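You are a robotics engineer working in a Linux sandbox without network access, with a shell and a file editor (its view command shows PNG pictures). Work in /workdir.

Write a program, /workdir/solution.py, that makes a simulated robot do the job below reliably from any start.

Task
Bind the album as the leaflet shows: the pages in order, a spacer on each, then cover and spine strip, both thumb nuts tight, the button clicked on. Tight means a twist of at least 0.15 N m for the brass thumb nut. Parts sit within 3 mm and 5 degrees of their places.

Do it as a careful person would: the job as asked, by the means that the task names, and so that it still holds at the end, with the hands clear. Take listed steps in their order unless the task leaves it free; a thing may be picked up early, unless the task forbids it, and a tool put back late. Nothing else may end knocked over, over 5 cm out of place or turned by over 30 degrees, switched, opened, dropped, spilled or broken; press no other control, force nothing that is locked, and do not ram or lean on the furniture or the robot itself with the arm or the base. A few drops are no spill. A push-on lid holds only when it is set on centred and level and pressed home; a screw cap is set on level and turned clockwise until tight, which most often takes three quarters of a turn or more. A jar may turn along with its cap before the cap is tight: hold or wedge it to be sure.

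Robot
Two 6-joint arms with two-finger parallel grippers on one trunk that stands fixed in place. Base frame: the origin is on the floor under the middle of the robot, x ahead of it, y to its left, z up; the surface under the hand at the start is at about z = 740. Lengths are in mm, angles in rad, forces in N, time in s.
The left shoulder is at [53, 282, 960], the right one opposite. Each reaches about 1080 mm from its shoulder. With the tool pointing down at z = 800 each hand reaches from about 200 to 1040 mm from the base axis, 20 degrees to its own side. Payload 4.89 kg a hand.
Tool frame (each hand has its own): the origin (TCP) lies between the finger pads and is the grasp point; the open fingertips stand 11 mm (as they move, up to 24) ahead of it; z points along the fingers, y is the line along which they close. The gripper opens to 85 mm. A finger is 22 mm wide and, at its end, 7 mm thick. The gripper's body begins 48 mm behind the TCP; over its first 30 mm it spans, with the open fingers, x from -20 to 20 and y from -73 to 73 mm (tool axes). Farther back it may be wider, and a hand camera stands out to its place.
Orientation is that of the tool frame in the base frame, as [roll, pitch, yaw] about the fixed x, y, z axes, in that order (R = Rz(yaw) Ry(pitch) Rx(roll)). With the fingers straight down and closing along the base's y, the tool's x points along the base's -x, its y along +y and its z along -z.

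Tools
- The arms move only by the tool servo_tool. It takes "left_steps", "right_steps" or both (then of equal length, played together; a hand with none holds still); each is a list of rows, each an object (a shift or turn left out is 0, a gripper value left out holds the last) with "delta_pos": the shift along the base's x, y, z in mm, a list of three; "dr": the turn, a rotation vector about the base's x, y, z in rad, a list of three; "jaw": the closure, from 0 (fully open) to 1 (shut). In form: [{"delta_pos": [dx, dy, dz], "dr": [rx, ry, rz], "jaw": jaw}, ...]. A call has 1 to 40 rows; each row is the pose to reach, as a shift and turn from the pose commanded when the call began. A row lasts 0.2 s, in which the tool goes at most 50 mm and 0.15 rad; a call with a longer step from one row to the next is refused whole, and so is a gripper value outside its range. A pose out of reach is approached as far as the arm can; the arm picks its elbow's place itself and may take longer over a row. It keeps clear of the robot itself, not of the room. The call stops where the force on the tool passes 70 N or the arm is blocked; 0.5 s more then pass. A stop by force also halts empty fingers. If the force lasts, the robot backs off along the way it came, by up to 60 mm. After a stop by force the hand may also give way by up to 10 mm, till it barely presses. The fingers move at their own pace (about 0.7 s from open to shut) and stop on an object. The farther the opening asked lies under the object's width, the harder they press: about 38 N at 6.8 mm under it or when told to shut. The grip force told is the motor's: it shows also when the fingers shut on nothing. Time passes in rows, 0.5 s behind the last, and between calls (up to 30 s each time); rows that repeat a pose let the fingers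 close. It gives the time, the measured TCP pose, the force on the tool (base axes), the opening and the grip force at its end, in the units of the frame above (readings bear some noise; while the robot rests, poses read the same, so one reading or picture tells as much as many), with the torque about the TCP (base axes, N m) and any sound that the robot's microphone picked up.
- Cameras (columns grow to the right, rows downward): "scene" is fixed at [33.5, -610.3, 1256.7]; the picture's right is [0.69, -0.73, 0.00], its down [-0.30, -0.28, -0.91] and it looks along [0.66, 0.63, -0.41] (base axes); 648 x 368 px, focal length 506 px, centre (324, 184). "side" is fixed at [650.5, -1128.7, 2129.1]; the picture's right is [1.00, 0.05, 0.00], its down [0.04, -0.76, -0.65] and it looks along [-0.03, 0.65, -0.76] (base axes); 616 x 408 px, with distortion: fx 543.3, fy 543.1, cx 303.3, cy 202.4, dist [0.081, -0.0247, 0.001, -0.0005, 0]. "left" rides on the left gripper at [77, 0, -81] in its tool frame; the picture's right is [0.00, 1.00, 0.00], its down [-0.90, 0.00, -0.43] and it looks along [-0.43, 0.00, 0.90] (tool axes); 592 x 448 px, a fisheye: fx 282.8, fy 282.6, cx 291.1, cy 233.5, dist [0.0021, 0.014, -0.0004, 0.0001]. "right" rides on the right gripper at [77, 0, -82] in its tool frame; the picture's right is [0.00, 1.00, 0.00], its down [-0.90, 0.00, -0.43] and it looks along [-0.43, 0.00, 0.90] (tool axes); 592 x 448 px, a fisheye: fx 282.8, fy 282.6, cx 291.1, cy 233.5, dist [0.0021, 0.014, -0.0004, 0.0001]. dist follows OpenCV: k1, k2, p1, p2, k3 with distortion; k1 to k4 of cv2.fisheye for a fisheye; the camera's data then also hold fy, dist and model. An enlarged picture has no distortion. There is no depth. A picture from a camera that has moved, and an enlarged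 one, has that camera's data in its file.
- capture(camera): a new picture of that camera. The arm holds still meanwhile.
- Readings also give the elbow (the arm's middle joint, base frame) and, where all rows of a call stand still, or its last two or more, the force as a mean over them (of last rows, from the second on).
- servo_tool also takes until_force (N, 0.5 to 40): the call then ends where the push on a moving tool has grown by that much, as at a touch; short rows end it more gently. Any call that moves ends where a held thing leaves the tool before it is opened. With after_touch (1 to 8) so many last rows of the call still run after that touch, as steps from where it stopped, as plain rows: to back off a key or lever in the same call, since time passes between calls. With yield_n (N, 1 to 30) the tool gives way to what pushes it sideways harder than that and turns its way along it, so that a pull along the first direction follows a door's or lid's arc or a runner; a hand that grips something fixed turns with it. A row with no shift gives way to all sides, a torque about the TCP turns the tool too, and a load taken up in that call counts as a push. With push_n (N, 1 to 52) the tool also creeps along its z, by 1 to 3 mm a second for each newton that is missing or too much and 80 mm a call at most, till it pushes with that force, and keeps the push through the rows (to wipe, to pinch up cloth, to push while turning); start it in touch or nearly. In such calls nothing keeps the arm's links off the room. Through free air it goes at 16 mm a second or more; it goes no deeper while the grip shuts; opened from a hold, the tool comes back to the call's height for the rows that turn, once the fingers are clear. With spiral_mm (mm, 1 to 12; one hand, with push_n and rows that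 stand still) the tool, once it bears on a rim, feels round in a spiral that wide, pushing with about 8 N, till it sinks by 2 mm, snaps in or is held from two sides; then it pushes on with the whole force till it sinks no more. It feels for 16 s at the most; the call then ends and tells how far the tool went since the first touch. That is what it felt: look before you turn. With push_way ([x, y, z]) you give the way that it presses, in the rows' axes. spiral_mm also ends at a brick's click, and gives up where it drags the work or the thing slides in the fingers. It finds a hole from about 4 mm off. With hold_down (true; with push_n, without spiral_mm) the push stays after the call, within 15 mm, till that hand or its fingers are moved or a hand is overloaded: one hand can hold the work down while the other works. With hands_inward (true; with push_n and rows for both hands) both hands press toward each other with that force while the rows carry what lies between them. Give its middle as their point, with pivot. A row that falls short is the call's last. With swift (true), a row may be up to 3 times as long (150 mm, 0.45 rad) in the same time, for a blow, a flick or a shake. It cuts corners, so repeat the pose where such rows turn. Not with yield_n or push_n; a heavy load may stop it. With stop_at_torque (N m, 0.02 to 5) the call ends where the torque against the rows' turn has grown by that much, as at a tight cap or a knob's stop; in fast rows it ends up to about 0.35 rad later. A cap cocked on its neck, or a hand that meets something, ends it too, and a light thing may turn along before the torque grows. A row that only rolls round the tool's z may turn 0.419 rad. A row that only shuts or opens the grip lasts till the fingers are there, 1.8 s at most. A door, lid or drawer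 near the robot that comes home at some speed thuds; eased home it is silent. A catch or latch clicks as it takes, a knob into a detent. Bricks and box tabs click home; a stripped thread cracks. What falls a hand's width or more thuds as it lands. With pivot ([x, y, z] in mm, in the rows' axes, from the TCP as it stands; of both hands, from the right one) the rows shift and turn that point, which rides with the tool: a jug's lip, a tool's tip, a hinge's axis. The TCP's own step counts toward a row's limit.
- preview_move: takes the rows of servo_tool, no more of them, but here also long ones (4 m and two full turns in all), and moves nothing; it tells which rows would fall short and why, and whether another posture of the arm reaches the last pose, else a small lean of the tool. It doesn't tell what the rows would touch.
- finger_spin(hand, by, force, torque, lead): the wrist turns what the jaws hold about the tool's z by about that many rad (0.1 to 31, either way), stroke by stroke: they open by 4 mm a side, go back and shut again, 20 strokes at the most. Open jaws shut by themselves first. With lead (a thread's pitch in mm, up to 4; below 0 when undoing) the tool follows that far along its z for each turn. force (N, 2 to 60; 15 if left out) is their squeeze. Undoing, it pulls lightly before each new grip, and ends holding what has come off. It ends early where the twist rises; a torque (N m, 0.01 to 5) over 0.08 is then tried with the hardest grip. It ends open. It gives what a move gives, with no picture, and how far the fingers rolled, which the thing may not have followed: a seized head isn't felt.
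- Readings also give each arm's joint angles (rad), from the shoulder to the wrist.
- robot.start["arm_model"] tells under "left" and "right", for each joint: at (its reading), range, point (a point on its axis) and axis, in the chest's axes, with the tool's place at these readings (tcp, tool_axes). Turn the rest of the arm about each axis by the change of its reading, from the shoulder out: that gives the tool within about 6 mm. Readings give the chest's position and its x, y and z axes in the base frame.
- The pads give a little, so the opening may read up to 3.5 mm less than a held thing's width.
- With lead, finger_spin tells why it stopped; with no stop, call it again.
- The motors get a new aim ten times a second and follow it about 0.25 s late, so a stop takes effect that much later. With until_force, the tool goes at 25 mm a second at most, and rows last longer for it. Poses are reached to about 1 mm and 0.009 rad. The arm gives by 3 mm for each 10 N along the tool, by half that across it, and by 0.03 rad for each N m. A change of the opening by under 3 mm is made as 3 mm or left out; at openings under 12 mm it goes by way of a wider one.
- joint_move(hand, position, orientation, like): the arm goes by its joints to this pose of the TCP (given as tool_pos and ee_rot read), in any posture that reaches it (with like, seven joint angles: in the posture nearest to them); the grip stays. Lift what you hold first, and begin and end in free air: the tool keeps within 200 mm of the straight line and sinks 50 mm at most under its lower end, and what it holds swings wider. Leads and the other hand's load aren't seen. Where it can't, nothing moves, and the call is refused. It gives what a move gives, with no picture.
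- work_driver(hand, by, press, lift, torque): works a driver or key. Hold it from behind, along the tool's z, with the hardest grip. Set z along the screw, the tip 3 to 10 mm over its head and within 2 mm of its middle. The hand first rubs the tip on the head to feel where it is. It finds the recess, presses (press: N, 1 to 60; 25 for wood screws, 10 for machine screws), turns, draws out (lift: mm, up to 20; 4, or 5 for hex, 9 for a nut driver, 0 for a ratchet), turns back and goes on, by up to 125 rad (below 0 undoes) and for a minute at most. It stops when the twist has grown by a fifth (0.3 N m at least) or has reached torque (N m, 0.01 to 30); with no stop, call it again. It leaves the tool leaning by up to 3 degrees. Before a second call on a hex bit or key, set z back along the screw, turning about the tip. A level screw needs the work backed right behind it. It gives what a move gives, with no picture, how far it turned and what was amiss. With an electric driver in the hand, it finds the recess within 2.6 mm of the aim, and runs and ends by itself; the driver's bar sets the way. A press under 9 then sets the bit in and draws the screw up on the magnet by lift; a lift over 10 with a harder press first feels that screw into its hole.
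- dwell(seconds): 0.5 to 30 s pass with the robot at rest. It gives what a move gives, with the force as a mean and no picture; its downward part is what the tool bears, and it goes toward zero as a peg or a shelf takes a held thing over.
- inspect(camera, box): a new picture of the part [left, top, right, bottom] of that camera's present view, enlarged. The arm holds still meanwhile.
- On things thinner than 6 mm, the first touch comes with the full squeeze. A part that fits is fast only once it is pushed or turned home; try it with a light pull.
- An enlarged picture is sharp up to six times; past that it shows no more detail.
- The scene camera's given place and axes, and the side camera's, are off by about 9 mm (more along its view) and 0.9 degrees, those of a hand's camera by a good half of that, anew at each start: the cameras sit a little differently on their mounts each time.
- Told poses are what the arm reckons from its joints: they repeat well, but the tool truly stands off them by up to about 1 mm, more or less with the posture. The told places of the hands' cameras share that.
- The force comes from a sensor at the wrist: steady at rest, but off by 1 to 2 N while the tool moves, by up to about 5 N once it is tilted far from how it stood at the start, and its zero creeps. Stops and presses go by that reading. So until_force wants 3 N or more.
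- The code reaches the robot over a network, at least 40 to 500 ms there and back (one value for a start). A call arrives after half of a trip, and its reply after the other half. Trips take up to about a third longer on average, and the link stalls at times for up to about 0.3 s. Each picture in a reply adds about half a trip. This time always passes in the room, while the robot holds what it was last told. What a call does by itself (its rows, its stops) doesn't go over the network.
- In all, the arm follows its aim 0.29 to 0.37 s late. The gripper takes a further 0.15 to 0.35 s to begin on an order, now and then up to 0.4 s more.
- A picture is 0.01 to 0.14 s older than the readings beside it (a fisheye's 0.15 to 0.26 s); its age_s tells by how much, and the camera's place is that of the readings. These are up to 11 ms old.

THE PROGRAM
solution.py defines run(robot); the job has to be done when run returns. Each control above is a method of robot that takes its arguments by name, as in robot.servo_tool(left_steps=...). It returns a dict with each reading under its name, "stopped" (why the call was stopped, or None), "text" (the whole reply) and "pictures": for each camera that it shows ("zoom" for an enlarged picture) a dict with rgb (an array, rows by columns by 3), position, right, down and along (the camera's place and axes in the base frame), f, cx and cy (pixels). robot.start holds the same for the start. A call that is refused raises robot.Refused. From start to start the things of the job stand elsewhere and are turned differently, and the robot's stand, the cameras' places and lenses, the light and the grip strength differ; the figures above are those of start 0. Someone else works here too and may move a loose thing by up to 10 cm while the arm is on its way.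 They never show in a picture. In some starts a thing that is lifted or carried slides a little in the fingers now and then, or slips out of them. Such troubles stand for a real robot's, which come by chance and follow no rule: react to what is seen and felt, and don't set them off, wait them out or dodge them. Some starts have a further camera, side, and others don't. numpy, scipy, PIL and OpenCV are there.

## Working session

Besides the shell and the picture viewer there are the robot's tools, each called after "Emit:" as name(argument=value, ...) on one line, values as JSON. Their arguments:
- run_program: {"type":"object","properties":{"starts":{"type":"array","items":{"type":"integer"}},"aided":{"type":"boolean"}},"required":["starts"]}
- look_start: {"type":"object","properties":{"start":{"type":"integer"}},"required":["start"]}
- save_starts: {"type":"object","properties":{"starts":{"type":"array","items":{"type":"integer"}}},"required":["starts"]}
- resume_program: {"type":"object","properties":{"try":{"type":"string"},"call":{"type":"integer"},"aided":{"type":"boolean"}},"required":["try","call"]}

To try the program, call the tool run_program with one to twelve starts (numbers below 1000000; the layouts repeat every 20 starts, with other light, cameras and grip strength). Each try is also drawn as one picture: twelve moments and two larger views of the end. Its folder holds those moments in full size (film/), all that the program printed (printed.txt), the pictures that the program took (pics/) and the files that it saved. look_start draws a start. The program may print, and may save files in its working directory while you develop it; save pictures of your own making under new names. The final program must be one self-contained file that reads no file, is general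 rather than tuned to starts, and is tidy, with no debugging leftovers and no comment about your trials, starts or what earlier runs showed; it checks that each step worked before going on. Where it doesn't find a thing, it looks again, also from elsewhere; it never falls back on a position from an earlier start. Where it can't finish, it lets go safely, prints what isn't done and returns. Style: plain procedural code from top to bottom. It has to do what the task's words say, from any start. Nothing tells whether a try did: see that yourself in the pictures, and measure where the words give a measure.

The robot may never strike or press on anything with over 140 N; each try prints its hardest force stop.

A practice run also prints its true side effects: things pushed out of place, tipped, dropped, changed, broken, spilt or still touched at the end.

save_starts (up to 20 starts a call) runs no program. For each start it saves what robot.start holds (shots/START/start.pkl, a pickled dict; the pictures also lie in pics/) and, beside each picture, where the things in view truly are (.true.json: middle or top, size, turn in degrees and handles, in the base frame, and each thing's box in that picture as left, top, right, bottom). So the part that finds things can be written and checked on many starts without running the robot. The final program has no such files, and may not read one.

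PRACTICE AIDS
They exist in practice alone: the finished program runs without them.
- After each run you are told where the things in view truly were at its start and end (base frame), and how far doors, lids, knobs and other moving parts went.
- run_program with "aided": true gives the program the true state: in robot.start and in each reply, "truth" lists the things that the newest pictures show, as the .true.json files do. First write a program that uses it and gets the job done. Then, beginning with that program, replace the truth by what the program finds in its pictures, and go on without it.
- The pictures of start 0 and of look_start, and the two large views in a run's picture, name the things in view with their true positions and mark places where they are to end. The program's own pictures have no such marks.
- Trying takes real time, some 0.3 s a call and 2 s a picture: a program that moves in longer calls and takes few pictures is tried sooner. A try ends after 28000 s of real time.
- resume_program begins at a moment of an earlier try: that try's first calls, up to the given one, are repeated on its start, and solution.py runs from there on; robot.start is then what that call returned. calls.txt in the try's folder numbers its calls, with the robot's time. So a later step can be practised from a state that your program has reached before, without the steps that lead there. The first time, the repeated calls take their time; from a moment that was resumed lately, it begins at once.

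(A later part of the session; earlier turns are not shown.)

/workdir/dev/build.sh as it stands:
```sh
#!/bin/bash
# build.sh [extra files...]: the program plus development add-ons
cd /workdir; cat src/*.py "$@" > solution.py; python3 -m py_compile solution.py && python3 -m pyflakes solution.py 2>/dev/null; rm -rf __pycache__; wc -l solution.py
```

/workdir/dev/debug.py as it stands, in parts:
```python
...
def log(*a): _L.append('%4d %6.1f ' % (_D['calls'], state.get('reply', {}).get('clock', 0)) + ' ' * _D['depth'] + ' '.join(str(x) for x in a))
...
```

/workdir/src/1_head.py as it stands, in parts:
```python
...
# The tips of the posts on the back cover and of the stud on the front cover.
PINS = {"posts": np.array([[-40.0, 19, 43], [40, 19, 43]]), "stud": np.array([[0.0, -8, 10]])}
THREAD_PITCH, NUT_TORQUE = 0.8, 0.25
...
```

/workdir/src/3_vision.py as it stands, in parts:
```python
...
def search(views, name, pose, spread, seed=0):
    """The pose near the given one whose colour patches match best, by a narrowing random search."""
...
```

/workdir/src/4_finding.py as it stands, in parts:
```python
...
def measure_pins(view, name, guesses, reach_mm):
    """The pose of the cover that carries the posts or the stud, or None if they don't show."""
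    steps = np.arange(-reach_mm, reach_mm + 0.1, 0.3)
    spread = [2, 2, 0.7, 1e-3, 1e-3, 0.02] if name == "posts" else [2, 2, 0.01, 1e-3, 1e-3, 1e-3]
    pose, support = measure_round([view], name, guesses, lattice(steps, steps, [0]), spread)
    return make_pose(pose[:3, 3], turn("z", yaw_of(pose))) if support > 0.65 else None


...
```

View /tmp/a.png

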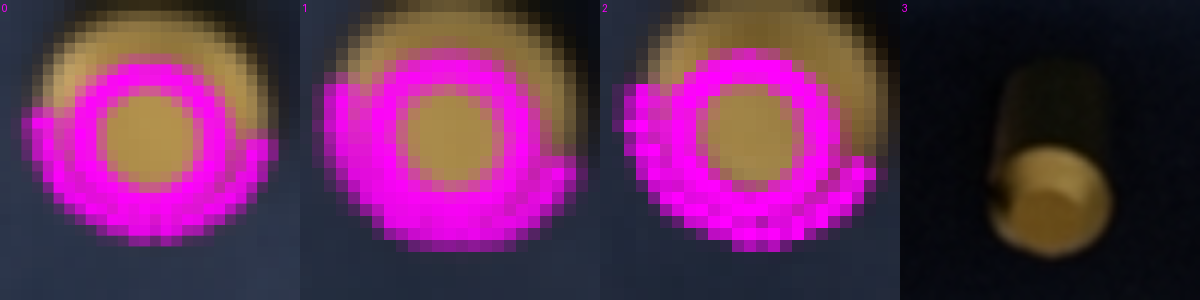

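```bash
cd /workdir; sed -i 's/np.array(\[\[0.0, -8, 10\]\])/np.array([[-5.0, -8, 10]])/' src/1_head.py; sed -i 's/if support > 0.65 else None/if support > (0.65 if name == "posts" else 0.5) else None/' src/4_finding.py; dev/build.sh dev/debug.py
```

```text
1178 solution.py
```

Emit:
run_program(starts=[0,1,9,11], aided=true)

```text
start 0: the program ran to its end; ended at 1250 s after 581 calls; force stops 0; side effects: none; picture: runs/008_start0/film.png
truly, at the start (base frame, mm): green album page middle [733.0, 295.0, 762.0], turned -90.0 degrees; kraft spacer middle [733.0, -280.0, 761.0], turned -90.0 degrees; pink album page middle [628.0, 95.0, 762.0], turned -90.0 degrees; kraft spacer middle [733.0, -327.0, 761.0], turned -90.0 degrees; yellow album page middle [761.0, 145.0, 762.0], turned -90.0 degrees; kraft spacer middle [733.0, -374.0, 761.0], turned -90.0 degrees; blue album page middle [628.0, 195.0, 762.0], turned -90.0 degrees; kraft spacer middle [761.0, -233.0, 761.0], turned -90.0 degrees; album front cover middle [628.0, -155.0, 764.0], turned -90.0 degrees; red spine strip middle [628.0, -230.0, 760.0], turned -90.0 degrees; brass thumb nut middle [801.0, -122.0, 755.0], turned 110.0 degrees; brass thumb nut middle [755.0, 46.0, 755.0], turned -136.0 degrees; ivory cover button middle [799.0, 51.0, 755.0], turned 36.0 degrees; album back cover middle [603.0, -30.0, 783.0], turned -90.0 degrees; album project board middle [673.0, -30.0, 752.0], turned -90.0 degrees
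truly, at the end (base frame, mm): green album page middle [611.0, -41.0, 767.0], turned -179.0 degrees; kraft spacer middle [630.0, -41.0, 775.0], turned -180.0 degrees; pink album page middle [611.0, -41.0, 774.0], turned -179.0 degrees; kraft spacer middle [631.0, -40.0, 768.0], turned -179.0 degrees; yellow album page middle [612.0, -41.0, 780.0], turned -180.0 degrees; kraft spacer middle [630.0, -41.0, 781.0], turned -180.0 degrees; blue album page middle [612.0, -41.0, 787.0], turned -180.0 degrees; kraft spacer middle [630.0, -41.0, 788.0], turned -180.0 degrees; album front cover middle [611.0, -41.0, 795.0], turned -179.0 degrees; red spine strip middle [630.0, -40.0, 795.0], turned -179.0 degrees; brass thumb nut middle [631.0, -81.0, 803.0], turned -143.0 degrees; brass thumb nut middle [630.0, -1.0, 803.0], turned -34.0 degrees; ivory cover button middle [603.0, -36.0, 801.0], turned -152.0 degrees; album back cover middle [612.0, -41.0, 783.0], turned -179.0 degrees; album project board middle [674.0, -30.0, 752.0], turned -90.0 degrees; album leaflet middle [947.0, -58.0, 873.0], turned -91.0 degrees
Stopped: the button does not click on. Not done: button.
 581 1249.6 END real 3149 s, cpu 40 s ; retries: [' spacer [603', ' button [599', ' button [600', ' button [599', ' button [599', ' button [599', ' button [600', ' button [599']

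start 1: the program ran to its end; ended at 1082 s after 558 calls; force stops 0; side effects: none; picture: runs/008_start1/film.png
truly, at the start (base frame, mm): green album page middle [683.0, 295.0, 762.0], turned -90.0 degrees; kraft spacer middle [683.0, -280.0, 761.0], turned -90.0 degrees; pink album page middle [578.0, 95.0, 762.0], turned -90.0 degrees; kraft spacer middle [683.0, -327.0, 761.0], turned -90.0 degrees; yellow album page middle [711.0, 145.0, 762.0], turned -90.0 degrees; kraft spacer middle [683.0, -374.0, 761.0], turned -90.0 degrees; blue album page middle [578.0, 195.0, 762.0], turned -90.0 degrees; kraft spacer middle [711.0, -233.0, 761.0], turned -90.0 degrees; album front cover middle [578.0, -155.0, 764.0], turned -90.0 degrees; red spine strip middle [578.0, -230.0, 760.0], turned -90.0 degrees; brass thumb nut middle [745.0, 45.0, 755.0], turned -15.0 degrees; brass thumb nut middle [718.0, 86.0, 755.0], turned -10.0 degrees; ivory cover button middle [610.0, 41.0, 755.0], turned -19.0 degrees; album back cover middle [553.0, -30.0, 783.0], turned -90.0 degrees; album project board middle [623.0, -30.0, 752.0], turned -90.0 degrees; album leaflet middle [899.0, 15.0, 873.0], turned -91.0 degrees
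truly, at the end (base frame, mm): green album page middle [560.0, -43.0, 767.0], turned -178.0 degrees; kraft spacer middle [579.0, -43.0, 768.0], turned -178.0 degrees; pink album page middle [560.0, -43.0, 774.0], turned -178.0 degrees; kraft spacer middle [579.0, -43.0, 781.0], turned -178.0 degrees; yellow album page middle [560.0, -43.0, 780.0], turned -178.0 degrees; kraft spacer middle [579.0, -43.0, 775.0], turned -178.0 degrees; blue album page middle [560.0, -43.0, 786.0], turned -178.0 degrees; kraft spacer middle [579.0, -43.0, 788.0], turned -178.0 degrees; album front cover middle [560.0, -44.0, 795.0], turned -178.0 degrees; red spine strip middle [579.0, -43.0, 794.0], turned -178.0 degrees; brass thumb nut middle [580.0, -83.0, 802.0], turned -155.0 degrees; brass thumb nut middle [578.0, -3.0, 802.0], turned -142.0 degrees; ivory cover button middle [552.0, -39.0, 799.0], turned 118.0 degrees; album back cover middle [560.0, -43.0, 783.0], turned -178.0 degrees; album project board middle [624.0, -30.0, 752.0], turned -90.0 degrees; album leaflet middle [899.0, 15.0, 873.0], turned -91.0 degrees
Stopped: the button does not click on. Not done: button.
 558 1081.9 END real 2743 s, cpu 38 s ; retries: [' button [549', ' button [552', ' button [551', ' button [551', ' button [550', ' button [552', ' button [551']

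start 9: the program ran to its end; ended at 1333 s after 573 calls; force stops 0; side effects: none; picture: runs/008_start9/film.png
truly, at the start (base frame, mm): green album page middle [683.0, 295.0, 762.0], turned -90.0 degrees; kraft spacer middle [683.0, -280.0, 761.0], turned -90.0 degrees; pink album page middle [578.0, 95.0, 762.0], turned -90.0 degrees; kraft spacer middle [683.0, -327.0, 761.0], turned -90.0 degrees; yellow album page middle [711.0, 145.0, 762.0], turned -90.0 degrees; kraft spacer middle [683.0, -374.0, 761.0], turned -90.0 degrees; blue album page middle [578.0, 195.0, 762.0], turned -90.0 degrees; kraft spacer middle [711.0, -233.0, 761.0], turned -90.0 degrees; album front cover middle [578.0, -155.0, 764.0], turned -90.0 degrees; red spine strip middle [578.0, -230.0, 760.0], turned -90.0 degrees; brass thumb nut middle [655.0, -51.0, 755.0], turned 121.0 degrees; brass thumb nut middle [751.0, -114.0, 755.0], turned -151.0 degrees; ivory cover button middle [671.0, -192.0, 755.0], turned 67.0 degrees; album project board middle [623.0, -30.0, 752.0], turned -90.0 degrees; album back cover middle [553.0, -30.0, 783.0], turned -90.0 degrees; album leaflet middle [895.0, -100.0, 873.0], turned -90.0 degrees
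truly, at the end (base frame, mm): green album page middle [551.0, -29.0, 767.0], turned -90.0 degrees; kraft spacer middle [551.0, -10.0, 768.0], turned -90.0 degrees; pink album page middle [552.0, -29.0, 774.0], turned -90.0 degrees; kraft spacer middle [551.0, -10.0, 775.0], turned -90.0 degrees; yellow album page middle [552.0, -29.0, 780.0], turned -90.0 degrees; kraft spacer middle [551.0, -10.0, 781.0], turned -89.0 degrees; blue album page middle [552.0, -29.0, 787.0], turned -89.0 degrees; kraft spacer middle [552.0, -10.0, 788.0], turned -89.0 degrees; album front cover middle [552.0, -29.0, 795.0], turned -89.0 degrees; red spine strip middle [552.0, -10.0, 794.0], turned -89.0 degrees; brass thumb nut middle [511.0, -10.0, 802.0], turned 75.0 degrees; brass thumb nut middle [591.0, -10.0, 802.0], turned 159.0 degrees; ivory cover button middle [548.0, -37.0, 801.0], turned 65.0 degrees; album leaflet middle [895.0, -100.0, 873.0], turned -90.0 degrees; album back cover middle [551.0, -29.0, 783.0], turned -90.0 degrees; album project board middle [621.0, -29.0, 752.0], turned -90.0 degrees
Stopped: the button does not click on. Not done: button.
 573 1332.5 END real 2959 s, cpu 50 s ; retries: [' button [549', ' button [546', ' button [546', ' button [546', ' button [547', ' button [547', ' button [547']

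start 11: the program ran to its end; ended at 1458 s after 592 calls; force stops 0; side effects: none; picture: runs/008_start11/film.png
truly, at the start (base frame, mm): green album page middle [683.0, 295.0, 762.0], turned -90.0 degrees; kraft spacer middle [683.0, -280.0, 761.0], turned -90.0 degrees; pink album page middle [578.0, 95.0, 762.0], turned -90.0 degrees; kraft spacer middle [683.0, -327.0, 761.0], turned -90.0 degrees; yellow album page middle [711.0, 145.0, 762.0], turned -90.0 degrees; kraft spacer middle [683.0, -374.0, 761.0], turned -90.0 degrees; blue album page middle [578.0, 195.0, 762.0], turned -90.0 degrees; kraft spacer middle [711.0, -233.0, 761.0], turned -90.0 degrees; album front cover middle [578.0, -155.0, 764.0], turned -90.0 degrees; red spine strip middle [578.0, -230.0, 760.0], turned -90.0 degrees; brass thumb nut middle [599.0, -101.0, 755.0], turned 87.0 degrees; brass thumb nut middle [683.0, 32.0, 755.0], turned -35.0 degrees; ivory cover button middle [654.0, -74.0, 755.0], turned -146.0 degrees; album back cover middle [553.0, -30.0, 783.0], turned -90.0 degrees; album project board middle [623.0, -30.0, 752.0], turned -90.0 degrees; album leaflet middle [893.0, -16.0, 873.0], turned -90.0 degrees
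truly, at the end (base frame, mm): green album page middle [545.0, -45.0, 770.0], turned 89.0 degrees; kraft spacer middle [544.0, -64.0, 778.0], turned 90.0 degrees; pink album page middle [545.0, -45.0, 777.0], turned 90.0 degrees; kraft spacer middle [544.0, -64.0, 771.0], turned 89.0 degrees; yellow album page middle [545.0, -45.0, 783.0], turned 89.0 degrees; kraft spacer middle [544.0, -64.0, 784.0], turned 89.0 degrees; blue album page middle [545.0, -46.0, 790.0], turned 89.0 degrees; kraft spacer middle [544.0, -64.0, 791.0], turned 89.0 degrees; album front cover middle [545.0, -46.0, 798.0], turned 89.0 degrees; red spine strip middle [544.0, -65.0, 797.0], turned 89.0 degrees; brass thumb nut middle [585.0, -65.0, 805.0], turned -62.0 degrees; brass thumb nut middle [505.0, -64.0, 805.0], turned 104.0 degrees; ivory cover button middle [550.0, -38.0, 802.0], turned -148.0 degrees; album back cover middle [545.0, -45.0, 786.0], turned 89.0 degrees; album project board middle [623.0, -29.0, 752.0], turned -90.0 degrees; album leaflet middle [893.0, -16.0, 873.0], turned -90.0 degrees
Stopped: the button does not click on. Not done: button.
 592 1458.1 END real 3220 s, cpu 41 s ; retries: [' spacer [553', ' spacer [553', ' button [548', ' button [548', ' button [551', ' button [550', ' button [549', ' button [549', ' button [551']
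```

```bash
cd /workdir; grep -v "measure_flat\|sightings" runs/008_start1/log.txt | cut -c1-210 | awk 'NR<=42'; echo ...; grep -v "measure_flat\|sightings\|measure_round" runs/008_start1/log.txt | sed -n '/fit_nut  *0/,$p' | cut -c1-250 | head -62
```

```text
   0    0.0 >> get_ready 
   7    8.5   recognise v3 front cover [ 574.9 -159.8 759. ] = <[ 573.63 -158.36 760.41] [ 0.1 -0.3 -0. ]>
   9   12.2   recognise v4 front cover [ 573.6 -158.4 760.4] = <[ 580. -160.18 760.36] [-0.4 -0.5 -0.1]>
  11   17.6   recognise v5 front cover [ 580. -160.2 760.4] = <[ 573.72 -151.67 760.47] [ 0.1 0.5 -0.1]>
  13   21.2   recognise v6 front cover [ 573.7 -151.7 760.5] = <[ 574.04 -158.41 759.65] [-0. -0. -0.]>
  15   23.4   recognise v7 front cover [ 574. -158.4 759.6] = <[ 573.97 -157.99 761.16] [-0.5 -0.2 -0. ]>
  17   25.6   recognise v8 front cover [ 574. -158. 761.2] = <[ 573.85 -158.84 760.18] [ 0. 0.2 -0.1]>
  17   25.6   solve_mount = (<[ 73. 0.84 -81.5 ] [-25.5 0.5 90.1]>,760.17,0.16)
  18   25.6   free_place v9 = [597.5 -95.9 749. ]
  21   29.4     * servo_tool right {'until_force': 4} [597.5, -96.0, 772.9] F [-0.1, 0.2, 1.0] w 0.0 35.6 ['stopped in row 13 (right hand)']
  22   34.1  calibrate_camera right front cover = True
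  26   37.6   measure_round (v11) posts = (<[552.95 -30.16 761.56] [-0. -0. -0.1]>,0.90)
  26   37.6  find_album right = True
  31   46.8   recognise v13 pink page [582.1 105.4 759. ] = <[581.76 100.76 751.12] [0.6 0.6 0.3]>
  33   50.4   recognise v14 pink page [581.8 100.8 751.1] = <[573.22 99.75 751.11] [-0.3 0.5 0.4]>
  35   55.8   recognise v15 pink page [573.2 99.8 751.1] = <[585.06 92.75 750.6 ] [ 0.6 -0.3 0.4]>
  37   59.3   recognise v16 pink page [585.1 92.8 750.6] = <[581.26 100.76 751.18] [0.5 0.2 0.3]>
  39   61.4   recognise v17 pink page [581.3 100.8 751.2] = <[582.08 100.89 750.41] [0.7 0.4 0.3]>
  41   63.5   recognise v18 pink page [582.1 100.9 750.4] = <[581.72 100.76 751.51] [0.2 0.3 0.3]>
  41   63.5   solve_mount = (<[ 81.89 -3.74 -82.5 ] [-25.7 -0.5 90.4]>,751.00,0.09)
  42   63.5   free_place v19 = [571. 34.7 749. ]
  45   67.3     * servo_tool left {'until_force': 4} [571.5, 34.7, 772.9] F [0.3, -0.9, 0.7] w 0.0 35.3 ['stopped in row 13 (left hand):']
  46   72.0  calibrate_camera left pink page = True
  50   75.7   measure_round (v21) posts = (<[553.24 -30.2 760.95] [-0. -0. -0.1]>,0.96)
  50   75.7  find_album left = True
  50   75.7 >> stack_part  0
  56   83.3  recognise v24 green page [682.9 293.5 759. ] = <[682.94 295.06 759. ] [ 0.1 0.3 -0.1]>
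  56   83.3      truth green page [683.0, 295.0] 759.0 yaw -90.0 tilt 0
  62   92.5  grip left green page = True
  66   98.7   measure_held left green page = <[-0.61 0.11 15.89] [ 180. -0.1 -179.9]>
  69  103.7   measure_held left green page = <[-0.49 0.15 15.87] [ 180. -0. -179.9]>
  70  105.5  thread left 0 = True
  73  108.2  measure_round (v28) posts = (<[553.14 -30.2 761.06] [ 0. -0. -0.1]>,0.93)
  73  108.2 >> stack_part  1
  79  115.2  measure_round (v31) posts = (<[552.83 -30.08 761.9 ] [ 0. -0. -0.1]>,0.90)
  81  117.8  recognise v32 spacer [ 682.3 -280.4 759. ] = <[ 683.12 -280.15 759.69] [ 0.2 -0. -0.1]>
  81  117.8      truth spacer [683.0, -280.0] 759.0 yaw -90.0 tilt 0
  87  126.8  grip right spacer = True
  91  132.4   measure_held right spacer = <[ 0.43 -0.04 18.77] [ 180. -0.4 -179.9]>
  94  136.9   measure_held right spacer = <[ 0.51 -0.06 18.7 ] [ 180. -0.5 -179.9]>
  95  138.9  thread right 1 = True
  98  142.0  measure_round (v36) posts = (<[552.93 -30.02 761.65] [ 0. -0. -0.]>,0.94)
...
 299  401.6 >> fit_nut  0
 308  411.6  recognise v102 nut [718.7 86.1 749. ] = <[718.01 85.76 748.38] [-0.4 0.1 0. ]>
 308  411.6      truth nut [718.0, 86.0] 749.0 yaw -10.0 tilt 0
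 314  421.4  grip left nut = True
 318  427.7   measure_held left nut = <[-0.59 0.14 27.43] [180. -0.3 180. ]>
 320  429.0     * servo_tool left {'until_force': 4} [512.7, -10.9, 826.9] F [0.4, -0.1, -0.3] w 22.5 25.6 ['stopped in row 7 (left hand): ']
 320  431.1  set_on left nut = <[-0.59 0.14 27.43] [180. -0.3 180. ]>
 323  434.0     * finger_spin left {'by': 31, 'force': 15, 'torque': 0.25, 'lead': 0.8} [513.2, -11.8, 824.8] F [0.0, -0.7, -0.5] w 34.5 0.1 ['fingers rolled: 18.85', 'strokes: 7']
 324  498.0   height_on_pin left nut = 1.50
 326  499.0     * finger_spin left {'by': 31, 'force': 15, 'torque': 0.25, 'lead': 0.8} [513.1, -10.6, 823.2] F [0.2, -0.6, -0.1] w 33.9 0.0 ['fingers rolled: 15.708', 'strokes: 6']
 327  561.0   height_on_pin left nut = -0.64
 329  562.0     * finger_spin left {'by': 31, 'force': 15, 'torque': 0.25, 'lead': 0.8} [513.1, -10.7, 822.7] F [0.2, -0.7, -0.5] w 33.3 0.0 ['fingers rolled: 3.176', 'strokes: 4', 'stopped: the twist at the wrist rose to the torque asked for']
 330  596.0   height_on_pin left nut = -0.25
 330  596.0  tighten left 0 3.93 = True
 332  598.1 >> fit_nut  1
 340  606.7  recognise v111 nut [745.1 44.2 749. ] = <[745.25 44.89 748.14] [-0.1 0.1 0. ]>
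 340  606.7      truth nut [745.0, 45.0] 749.0 yaw -15.0 tilt 0
 346  615.5  grip left nut = True
 350  621.1   measure_held left nut = <[-0.57 0.15 25.99] [180. -0.1 180. ]>
 352  622.4     * servo_tool left {'until_force': 4} [593.3, -10.4, 825.4] F [0.8, -0.5, -0.1] w 21.3 18.7 ['stopped in row 7 (left hand): ']
 352  624.6  set_on left nut = <[-0.57 0.15 25.99] [180. -0.1 180. ]>
 355  627.3     * finger_spin left {'by': 31, 'force': 15, 'torque': 0.25, 'lead': 0.8} [593.2, -10.9, 825.8] F [0.9, -1.6, -0.1] w 32.4 0.0 ['fingers rolled: 18.85', 'strokes: 7']
 356  691.1   height_on_pin left nut = 1.81
 358  692.1     * finger_spin left {'by': 31, 'force': 15, 'torque': 0.25, 'lead': 0.8} [592.1, -10.6, 826.4] F [0.4, -1.5, -0.8] w 32.4 0.1 ['fingers rolled: 15.708', 'strokes: 6']
 359  754.1   height_on_pin left nut = -0.15
 361  755.1     * finger_spin left {'by': 31, 'force': 15, 'torque': 0.25, 'lead': 0.8} [593.4, -10.9, 822.5] F [0.6, -0.9, -0.7] w 32.4 0.0 ['fingers rolled: 3.543', 'strokes: 4', 'stopped: the twist at the wrist rose to the torque asked for']
 362  788.8   height_on_pin left nut = -0.60
 362  788.8  tighten left 1 3.86 = True
 364  791.2 >> fit_button 
 367  796.3  find_stud = [-4.7 -7.5 38.6]
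 376  805.8  recognise v121 button [608.7 41.5 749. ] = <[609.67 40.84 748.49] [-0.3 1.4 -0. ]>
 376  805.8      truth button [610.0, 41.0] 749.0 yaw -19.0 tilt 0
 382  815.7  grip left button = True
 386  822.5   measure_held left button = <[-0.47 0.11 27.86] [180. -0.5 180. ]>
 388  825.8  set_on left button = <[-0.47 0.11 27.86] [180. -0.5 180. ]>
 389  825.8     * servo_tool left {'push_n': 12} [549.2, -37.8, 820.7] F [-2.0, 0.7, 11.7] w 20.4 25.7 []
 390  827.7     * servo_tool left {'push_n': 25} [548.7, -37.6, 819.4] F [-4.6, 3.0, 24.8] w 20.4 25.4 ['heard: snap']
 391  829.5     * servo_tool left {'push_n': 38} [549.4, -38.9, 815.3] F [-6.6, 0.8, 38.7] w 20.4 24.7 []
 392  831.4     * servo_tool left {'push_n': 50} [549.6, -39.3, 814.8] F [-8.6, 2.0, 49.1] w 20.4 25.2 []
 392  833.3  press_home = False
 394  836.5  height_on_pin left button = -0.66
 395  837.6  !! RETRY button [549.3 -39.2 816.9]
 403  847.2  recognise v127 button [548.2 -38.8 793. ] = <[549.05 -38.41 792.6 ] [0.2 0.9 0. ]>
 403  847.2      truth button [549.0, -38.0] 793.0 yaw -154.0 tilt 0
 409  856.0  grip right button = True
 411  859.5   measure_held right button = <[-0.28 -0.12 27. ] [180. -0.1 180. ]>
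 413  862.8  set_on right button = <[-0.28 -0.12 27. ] [180. -0.1 180. ]>
 414  862.8     * servo_tool right {'push_n': 12} [549.0, -38.2, 819.6] F [-1.8, -1.9, 8.9] w 20.4 25.2 []
 415  864.7     * servo_tool right {'push_n': 25} [549.1, -38.2, 819.4] F [-4.8, -4.0, 22.8] w 20.4 25.1 []
 416  866.5     * servo_tool right {'push_n': 38} [550.8, -37.5, 815.1] F [-2.7, -3.1, 34.6] w 20.4 25.2 []
 417  868.4     * servo_tool right {'push_n': 50} [551.4, -37.2, 814.7] F [-3.5, -2.2, 47.5] w 20.4 25.9 []
 417  870.4  press_home = False
 419  873.2  height_on_pin right button = 0.12
 420  874.4  !! RETRY button [552.1 -37.4 816.3]
 425  880.3  recognise v132 button [555.6 -36.9 749. ] = <[545.12 -38.49 792.74] [0.4 0.6 0. ]>
 425  880.3      truth button [545.0, -38.0] 793.0 yaw -66.0 tilt 0
 431  889.5  grip right button = True
 433  893.0   measure_held right button = <[ 0.08 -0.11 24.15] [180. -0. 180.]>
 435  894.2     * servo_tool right {'until_force': 4} [548.9, -38.1, 820.0] F [1.5, 0.3, -2.1] w 20.7 25.5 ['stopped in row 7 (right hand):']
 435  896.2  set_on right button = <[ 0.08 -0.11 24.15] [180. -0. 180.]>
 436  896.2     * servo_tool right {'push_n': 12} [549.3, -37.7, 819.5] F [-0.4, 1.0, 10.6] w 20.7 25.2 []
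 437  898.1     * servo_tool right {'push_n': 25} [549.7, -37.4, 818.8] F [-3.3, -0.7, 22.1] w 20.7 25.3 []
```

View /workdir/runs/008_start1/film.png

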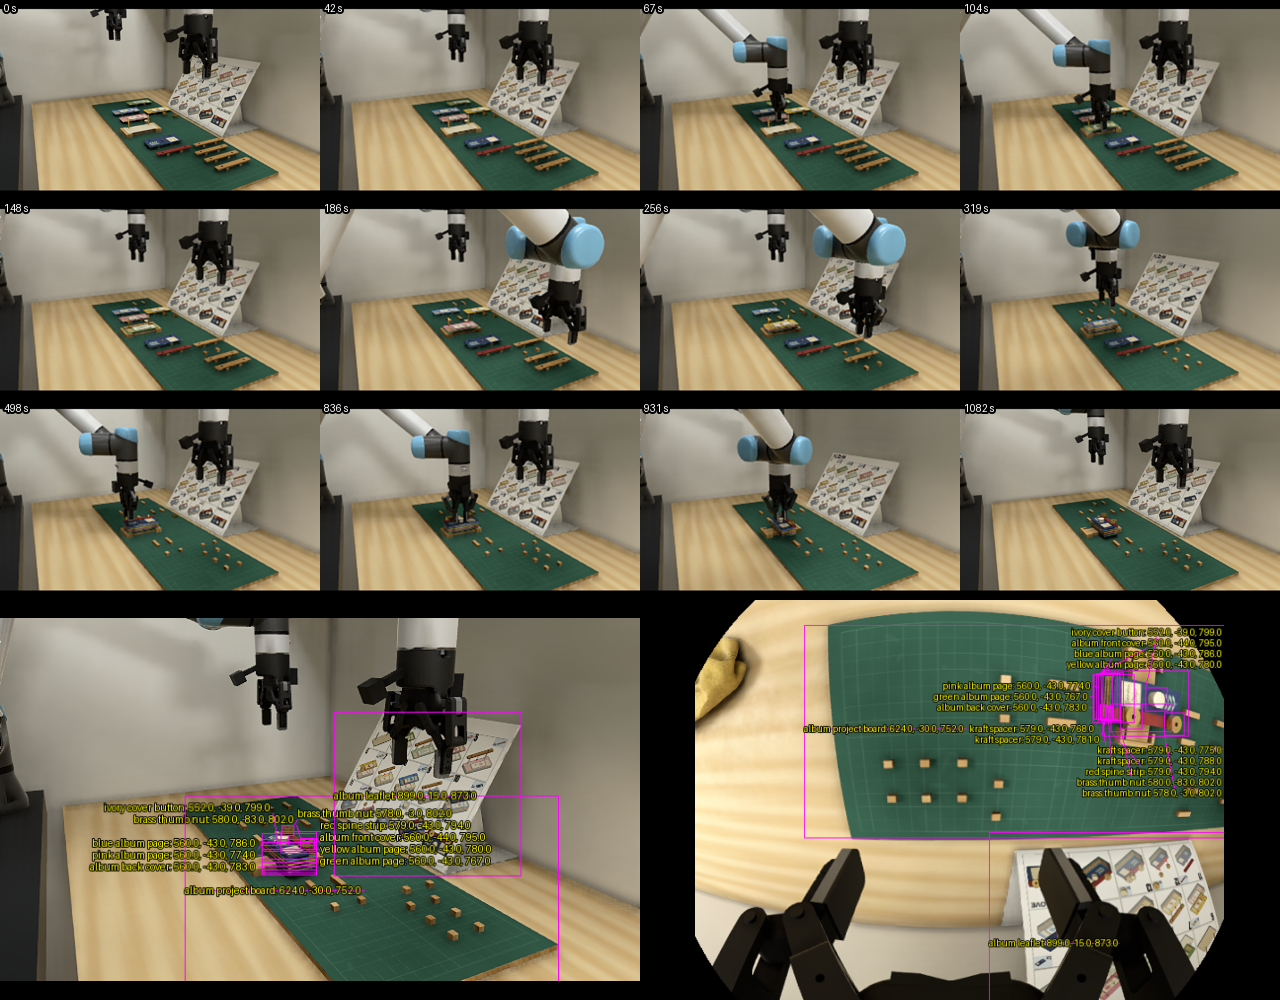

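```bash
cd /workdir; for s in 0 9 11; do echo == $s; grep -v "measure_flat\|sightings\|measure_round" runs/008_start$s/log.txt | sed -n '/fit_button/,/RETRY/p' | cut -c1-170 | grep -v "recognise\|truth\|grip "; done; for s in 0 11; do echo == $s; grep -B9 -A9 "RETRY spacer" runs/008_start$s/log.txt | cut -c1-200; done
```

```text
== 0
 387  902.1 >> fit_button 
 389  904.2  find_stud = [-5.2 -7.4 38.6]
 408  933.9   measure_held left button = <[-0.33 -0.06 26.75] [180. -0.6 180. ]>
 410  935.6     * servo_tool left {'until_force': 4} [598.2, -37.1, 825.1] F [0.5, 0.2, 0.4] w 20.7 21.7 ['stopped in row 6 (left hand): ']
 411  937.6     * servo_tool left {'push_n': 8, 'spiral_mm': 3} [597.1, -39.4, 818.9] F [0.6, 0.5, 2.2] w 20.7 21.9 ['heard: snap', 'stopped in row 5 (left hand): it sank
 411  948.5  set_on left button = <[-0.33 -0.06 26.75] [180. -0.6 180. ]>
 412  948.5     * servo_tool left {'push_n': 12} [597.6, -39.0, 818.0] F [-1.5, 2.6, 11.6] w 20.7 22.1 []
 413  950.6     * servo_tool left {'push_n': 25} [597.9, -39.4, 816.4] F [-5.1, 4.0, 26.1] w 20.7 21.6 []
 414  952.8     * servo_tool left {'push_n': 38} [598.4, -39.3, 815.7] F [-5.5, 3.9, 37.2] w 20.7 21.9 []
 415  954.9     * servo_tool left {'push_n': 50} [598.8, -39.5, 815.3] F [-6.6, 7.3, 49.9] w 20.7 21.7 []
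 415  957.0  press_home = False
 417  960.0  height_on_pin left button = -0.02
 418  961.7  !! RETRY button [599.  -39.2 816.3]
== 9
 375  953.5 >> fit_button 
 377  955.7  find_stud = [-5.4 -8.4 38.6]
 394  984.3   measure_held right button = <[-0.04 -0.14 26.44] [180. -0.4 180. ]>
 396  986.3     * servo_tool right {'until_force': 4} [547.7, -38.6, 820.1] F [-1.0, 0.8, 0.6] w 20.8 20.1 ['stopped in row 7 (right hand):']
 396  988.9  set_on right button = <[-0.04 -0.14 26.44] [180. -0.4 180. ]>
 397  988.9     * servo_tool right {'push_n': 12} [548.4, -38.0, 819.8] F [-2.7, -0.3, 11.8] w 20.8 20.1 []
 398  991.2     * servo_tool right {'push_n': 25} [548.7, -38.1, 816.1] F [-4.6, -1.8, 20.5] w 20.8 20.3 []
 399  993.4     * servo_tool right {'push_n': 38} [548.6, -38.1, 814.9] F [-6.5, -4.1, 37.7] w 20.5 20.4 ['heard: snap']
 400  995.5     * servo_tool right {'push_n': 50} [548.8, -37.7, 814.5] F [-9.0, -5.7, 49.2] w 20.5 20.1 []
 400  997.7  press_home = False
 401  997.7    * servo_tool right {} [549.1, -37.6, 816.6] F [-0.9, 0.0, -0.2] w 30.4 0.0 ['heard: pop']
 402 1000.8  height_on_pin right button = 1.09
 403 1002.7  !! RETRY button [549.1 -37.6 816.6]
== 11
 401 1060.7 >> fit_button 
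 404 1067.2  find_stud = [-5.5 -8.1 38.6]
 421 1099.2   measure_held right button = <[ 0.64 -0.07 26.97] [180. -0.3 180. ]>
 423 1101.6     * servo_tool right {'until_force': 4} [547.8, -38.0, 824.9] F [0.5, -0.2, 1.2] w 20.7 20.4 ['stopped in row 6 (right hand):']
 424 1103.9     * servo_tool right {'push_n': 8, 'spiral_mm': 3} [545.8, -40.3, 820.7] F [0.7, 2.0, 1.3] w 20.7 20.9 ['stopped in row 5 (right hand): it sank and bears ag
 424 1111.9  set_on right button = <[ 0.64 -0.07 26.97] [180. -0.3 180. ]>
 425 1111.9     * servo_tool right {'push_n': 12} [546.5, -39.0, 819.9] F [0.0, 5.2, 12.0] w 20.7 20.4 []
 426 1114.3     * servo_tool right {'push_n': 25} [546.8, -39.6, 815.5] F [-2.6, 0.5, 24.2] w 20.7 19.9 ['heard: snap']
 427 1116.6     * servo_tool right {'push_n': 38} [547.5, -39.3, 814.7] F [-2.8, -1.7, 36.2] w 20.7 20.1 []
 428 1119.0     * servo_tool right {'push_n': 50} [548.3, -39.2, 814.3] F [-5.6, -3.4, 48.9] w 20.7 21.0 []
 428 1121.4  press_home = False
 429 1121.4    * servo_tool right {} [548.7, -38.8, 815.8] F [0.9, -0.2, 3.1] w 30.3 0.1 ['heard: pop']
 430 1124.9  height_on_pin right button = -0.30
 431 1127.3  !! RETRY button [548.7 -38.8 815.8]
== 0
 234  381.3      truth spacer [761.0, -233.0] 759.0 yaw -90.0 tilt 0
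 240  391.6  grip right spacer = True
 244  397.8    measure_flat (v82) spacer = (<[603.05 -10.8 818. ] [ 0.1 0.4 -0.1]>,0.86)
 244  397.8   measure_held right spacer = <[ 0.24 -0.2 19.6 ] [-180. -0.4 180. ]>
 247  401.4    measure_flat (v83) spacer = (<[603.66 -10.63 795.88] [-0.2 -0.3 -0.1]>,0.83)
 247  401.4   measure_held right spacer = <[-0.05 -0.19 20.02] [ 180. -0.2 -180. ]>
 248  403.6  thread right 7 = True
 251  407.1  measure_round (v84) posts = (<[602.99 -29.38 761.43] [ 0. -0. -0.]>,0.92)
 251  407.1  measure_flat (v84) spacer = (<[603.67 -10.41 791.76] [ 0.3 1.1 -0.1]>,0.83)
 251  407.1  !! RETRY spacer [603.4 -10.4 816.1]
 254  412.8  sightings v85 spacer 0.82@603,-12,794 0.76@603,-10,774 0.72@603,-10,759 0.68@629,-12,749 0.64@513,163,774
 256  415.4  measure_round (v86) posts = (<[603.37 -29.94 761.12] [-0. 0. -0.]>,0.90)
 258  417.3   measure_flat (v87) spacer = (<[603.97 -10.98 793.38] [ 0.5 -0. -0.2]>,0.94)
 258  417.3  recognise v87 spacer [603.9 -12.2 794.1] = <[603.97 -10.98 793.38] [ 0.5 -0. -0.2]>
 258  417.3      truth spacer [604.0, -11.0] 793.0 yaw -90.0 tilt 0
 264  428.1  grip left spacer = True
 266  429.6    measure_flat (v89) spacer = (<[602.8 -11.17 817.27] [-0.3 0.3 -0.2]>,0.89)
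 266  429.6   measure_held left spacer = <[ 0.03 -0.03 20.33] [ 180. -0.4 -179.9]>
 269  433.4    measure_flat (v90) spacer = (<[603.29 -10.53 795.26] [-0.1 0.1 -0.2]>,0.86)
== 11
  87  176.7  grip right spacer = True
  91  184.2    measure_flat (v34) spacer = (<[552.67 -11.05 817.89] [-0.3 0.5 -0. ]>,0.88)
  91  184.2   measure_held right spacer = <[ 0.29 -0.04 19.21] [-180. -0.7 180. ]>
  93  186.6     * servo_tool right {'until_force': 4} [553.1, -10.7, 813.4] F [0.3, 0.2, 0.8] w 15.9 20.3 ['stopped in row 8 (right hand):']
  94  189.2    measure_flat (v35) spacer = (<[553.24 -10.76 793.83] [-0.4 -0.1 -0. ]>,0.85)
  94  189.2   measure_held right spacer = <[ 0.08 0.02 19.57] [-180. -0.6 180. ]>
  95  192.6  thread right 1 = True
  98  196.5  measure_round (v36) posts = (<[553. -29.91 760.68] [-0. 0. -0.]>,0.92)
  98  196.5  measure_flat (v36) spacer = (<[552.74 -10.14 766.27] [-0. 0.2 -0.1]>,0.41)
  98  196.5  !! RETRY spacer [553.1 -10.7 813.4]
 101  203.3  sightings v37 spacer 0.79@552,-11,794 0.72@566,-11,774 0.67@658,-193,794 0.67@576,-13,759 0.66@582,-13,749
 103  206.4  measure_round (v38) posts = (<[552.47 -29.68 761.34] [-0. 0. -0.]>,0.97)
 105  209.0   measure_flat (v39) spacer = (<[553.87 -10.5 793.82] [-0.6 0.8 -0.1]>,0.90)
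 105  209.0  recognise v39 spacer [552.5 -11.4 794.2] = <[553.87 -10.5 793.82] [-0.6 0.8 -0.1]>
 105  209.0      truth spacer [554.0, -11.0] 793.0 yaw -90.0 tilt 0
 111  221.8  grip left spacer = True
 113  223.6    measure_flat (v41) spacer = (<[551.38 -10.88 818.55] [-0.1 0.4 -0. ]>,0.93)
 113  223.6   measure_held left spacer = <[ 0.89 0.14 19.25] [ 180. -0.3 -179.9]>
 115  226.0     * servo_tool left {'until_force': 4} [553.9, -10.8, 813.2] F [-0.7, -0.1, 1.2] w 15.9 20.8 ['stopped in row 8 (left hand): ']
 116  228.8    measure_flat (v42) spacer = (<[553.35 -10.71 793.85] [-0.1 0.5 -0.1]>,0.88)
 116  228.8   measure_held left spacer = <[ 0.52 0.12 19.35] [ 180. -0.4 -179.9]>
 117  231.8  thread left 1 = True
 120  235.7  measure_round (v43) posts = (<[552.52 -29.78 761.37] [-0. 0. -0.]>,0.96)
 120  235.7  measure_flat (v43) spacer = (<[552.24 -10.98 767.78] [ 0.1 -0.3 -0. ]>,0.42)
 120  235.7  !! RETRY spacer [553.9 -10.7 813.2]
 122  238.5  sightings v44 spacer 0.81@551,-11,794 0.73@565,-11,774 0.68@659,-193,794 0.67@575,-11,759 0.66@581,-13,749
 124  241.7   measure_flat (v45) spacer = (<[552.45 -10.69 794.95] [-0.1 0.6 0. ]>,0.93)
 124  241.7  recognise v45 spacer [551.8 -11.1 794.2] = <[552.45 -10.69 794.95] [-0.1 0.6 0. ]>
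 124  241.7      truth spacer [554.0, -11.0] 793.0 yaw -90.0 tilt 0
 130  254.0  grip left spacer = True
 132  255.7    measure_flat (v47) spacer = (<[552.08 -10.4 817.65] [-0.2 0.6 0. ]>,0.87)
 132  255.7   measure_held left spacer = <[ 0.2 0.13 19.95] [ 180. -0.5 -179.9]>
 135  261.9    measure_flat (v48) spacer = (<[552.6 -10.85 776.13] [ 0. -0.3 -0.1]>,0.87)
 135  261.9   measure_held left spacer = <[-0.27 0.11 20.67] [ 180. -0.1 -179.8]>
```

```bash
cd /workdir; cat > dev/align.py <<'E'
import sys,re,glob,numpy as np
np.set_printoptions(precision=2,suppress=True,linewidth=200)
def vec(l): return np.array(re.search(r'<\[([^\]]*)\]',l).group(1).split(),float)
for f in sorted(glob.glob(f'/workdir/runs/{sys.argv[1]}*/log.txt')):
    rows={'left':[],'right':[]}; H=[]
    for l in open(f):
        if 'measure_round' in l and 'posts' in l: posts=vec(l)
        if 'measure_flat' in l: P=vec(l)
        if ' grip ' in l: H=[]
        if 'measure_held' in l: H.append(vec(l)); W=19 if ('spacer' in l or 'strip' in l) else 0
        if ' thread ' in l and 'True' in l:
            e=(P-posts-[0,W,0])[:2]; dh=(H[-1]-H[-2])[:2]*[-1,1]
            rows['left' if 'left' in l else 'right'].append([*(e-dh),*dh])
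    for h,r in rows.items():
        if r: r=np.array(r); print(f.split('/')[-2],h,'track x',r[:,0],'y',r[:,1],'dheld x',r[:,2])
E
python3 dev/align.py 008; grep -h "posts" runs/008_start11/log.txt | cut -c1-100 | awk '{print $1,$7,$8,$9,$NF}' | tr '\n' ';'
```

```text
008_start0 left track x [ 0.1   0.05 -0.03 -0.11 -0.17] y [-0.14  0.16  0.39  0.58  0.38] dheld x [-0.09 -0.07 -0.07 -0.06  0.09]
008_start0 right track x [-0.39 -0.13 -0.45  0.29  0.05  0.66] y [-0.3  -0.27  0.12 -0.14  0.1  -0.33] dheld x [-0.11 -0.16  0.66  0.29 -0.02  0.06]
008_start1 left track x [-0.05 -0.19  0.32 -0.48] y [-0.07 -0.35 -0.04 -0.05] dheld x [-0.12 -0.07 -0.12 -0.06]
008_start1 right track x [ 0.25  0.41  0.29 -0.06  0.42  0.4 ] y [ 0.03 -0.03 -0.02  0.17  0.16  0.65] dheld x [-0.08  0.13 -0.34  0.06 -0.14 -0.2 ]
008_start11 left track x [ 0.26  0.51 -0.39 -0.06  0.28  0.06] y [-0.12 -0.01 -0.05  0.26  0.03  0.28] dheld x [-0.06  0.37  0.47  0.02 -0.   -0.03]
008_start11 right track x [ 0.21  0.1   0.49 -0.07  0.04  0.04] y [ 0.11  0.08 -0.19  0.29  0.03 -0.57] dheld x [ 0.21  0.07  0.54  0.41  0.36 -0.1 ]
008_start9 left track x [0.24 0.75 0.55 0.31] y [-0.13 -0.04 -0.01 -0.12] dheld x [-0.14 -0.01 -0.12  0.31]
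008_start9 right track x [-0.36  0.35  0.05  0.09  0.46  0.24] y [-0.17  0.12 -0.09  0.    0.01 -0.1 ] dheld x [ 0.06 -0.02  0.92  0.38  0.07  0.29]
26 (<[552.65 -30.05 760.9 0.1]>,0.93);50 (<[552.45 -29.78 761.51] -0.]>,0.94);73 (<[552.49 -29.57 761.37] -0.]>,0.96);79 (<[552.82 -29.93 760.99] 0.]>,0.97);98 (<[553. -29.91 760.68] -0.]>,0.92);103 (<[552.47 -29.68 761.34] -0.]>,0.97);120 (<[552.52 -29.78 761.37] -0.]>,0.96);139 (<[552.56 -29.86 761.47] -0.]>,0.92);162 (<[552.87 -29.65 761.14] -0.]>,0.97);168 (<[552.77 -29.8 760.92] 0.]>,0.92);187 (<[553. -29.87 761.13] -0.]>,0.98);194 (<[552.36 -30.01 761.5 -0.1]>,0.94);213 (<[552.73 -29.67 761.65] -0.1]>,0.90);219 (<[552.79 -29.82 761.16] -0.]>,0.93);238 (<[553.43 -30.15 761.04] -0.1]>,0.98);245 (<[553.01 -29.97 761.69] -0.1]>,0.96);264 (<[553.08 -29.65 761.37] -0.1]>,0.94);270 (<[553.04 -30.04 760.93] -0.]>,0.93);289 (<[553.31 -29.91 761.07] -0.1]>,0.93);313 (<[553.45 -30.13 760.92] -0.1]>,0.94);337 (<[553.21 -29.87 760.92] -0.1]>,0.94);375 (<[552.96 -29.31 761.49] 0.3]>,0.94);404 (<[552.62 -30.47 761.64] 0.]>,0.63);
```

```bash
cd /workdir; ls runs/002_start0/pics runs/004_start0/pics | grep -v json | head -40; cut -c1-150 runs/002_start0/calls.txt | head -20
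```

```text
runs/002_start0/pics:
000_left.png
000_right.png
000_scene.png
000_side.png
002_right.png
003_zoom.png
006_right.png
007_zoom.png
009_right.png
010_zoom.png
013_zoom.png
014_zoom.png
015_zoom.png
016_zoom.png
017_zoom.png
018_zoom.png
019_zoom.png
022_left.png
023_zoom.png

runs/004_start0/pics:
000_left.png
000_right.png
000_scene.png
000_side.png
1 2.4 s servo_tool
2 2.6 s capture
3 3.1 s inspect
4 5.2 s servo_tool
5 5.4 s capture
6 5.9 s inspect
7 7.9 s servo_tool
8 8.2 s capture
9 8.7 s inspect
10 11.5 s servo_tool
11 11.7 s inspect
12 12.2 s inspect
13 12.7 s inspect
14 13.2 s inspect
15 13.7 s inspect
16 14.1 s inspect
17 14.7 s inspect
18 17.4 s servo_tool
19 17.7 s capture
20 18.2 s inspect
```

```bash
cd /workdir; python3 - <<'E'
from PIL import Image
import glob
ims=[Image.open(f'runs/002_start0/pics/{n}_zoom.png') for n in ('013','014','015','016','017','018','019','023')]
M=Image.new('RGB',(4*200,2*200))
for i,im in enumerate(ims): im.thumbnail((200,200)); M.paste(im,(i%4*200,i//4*200))
M.save('/tmp/a.png')
E
```

```text
(no output)
```

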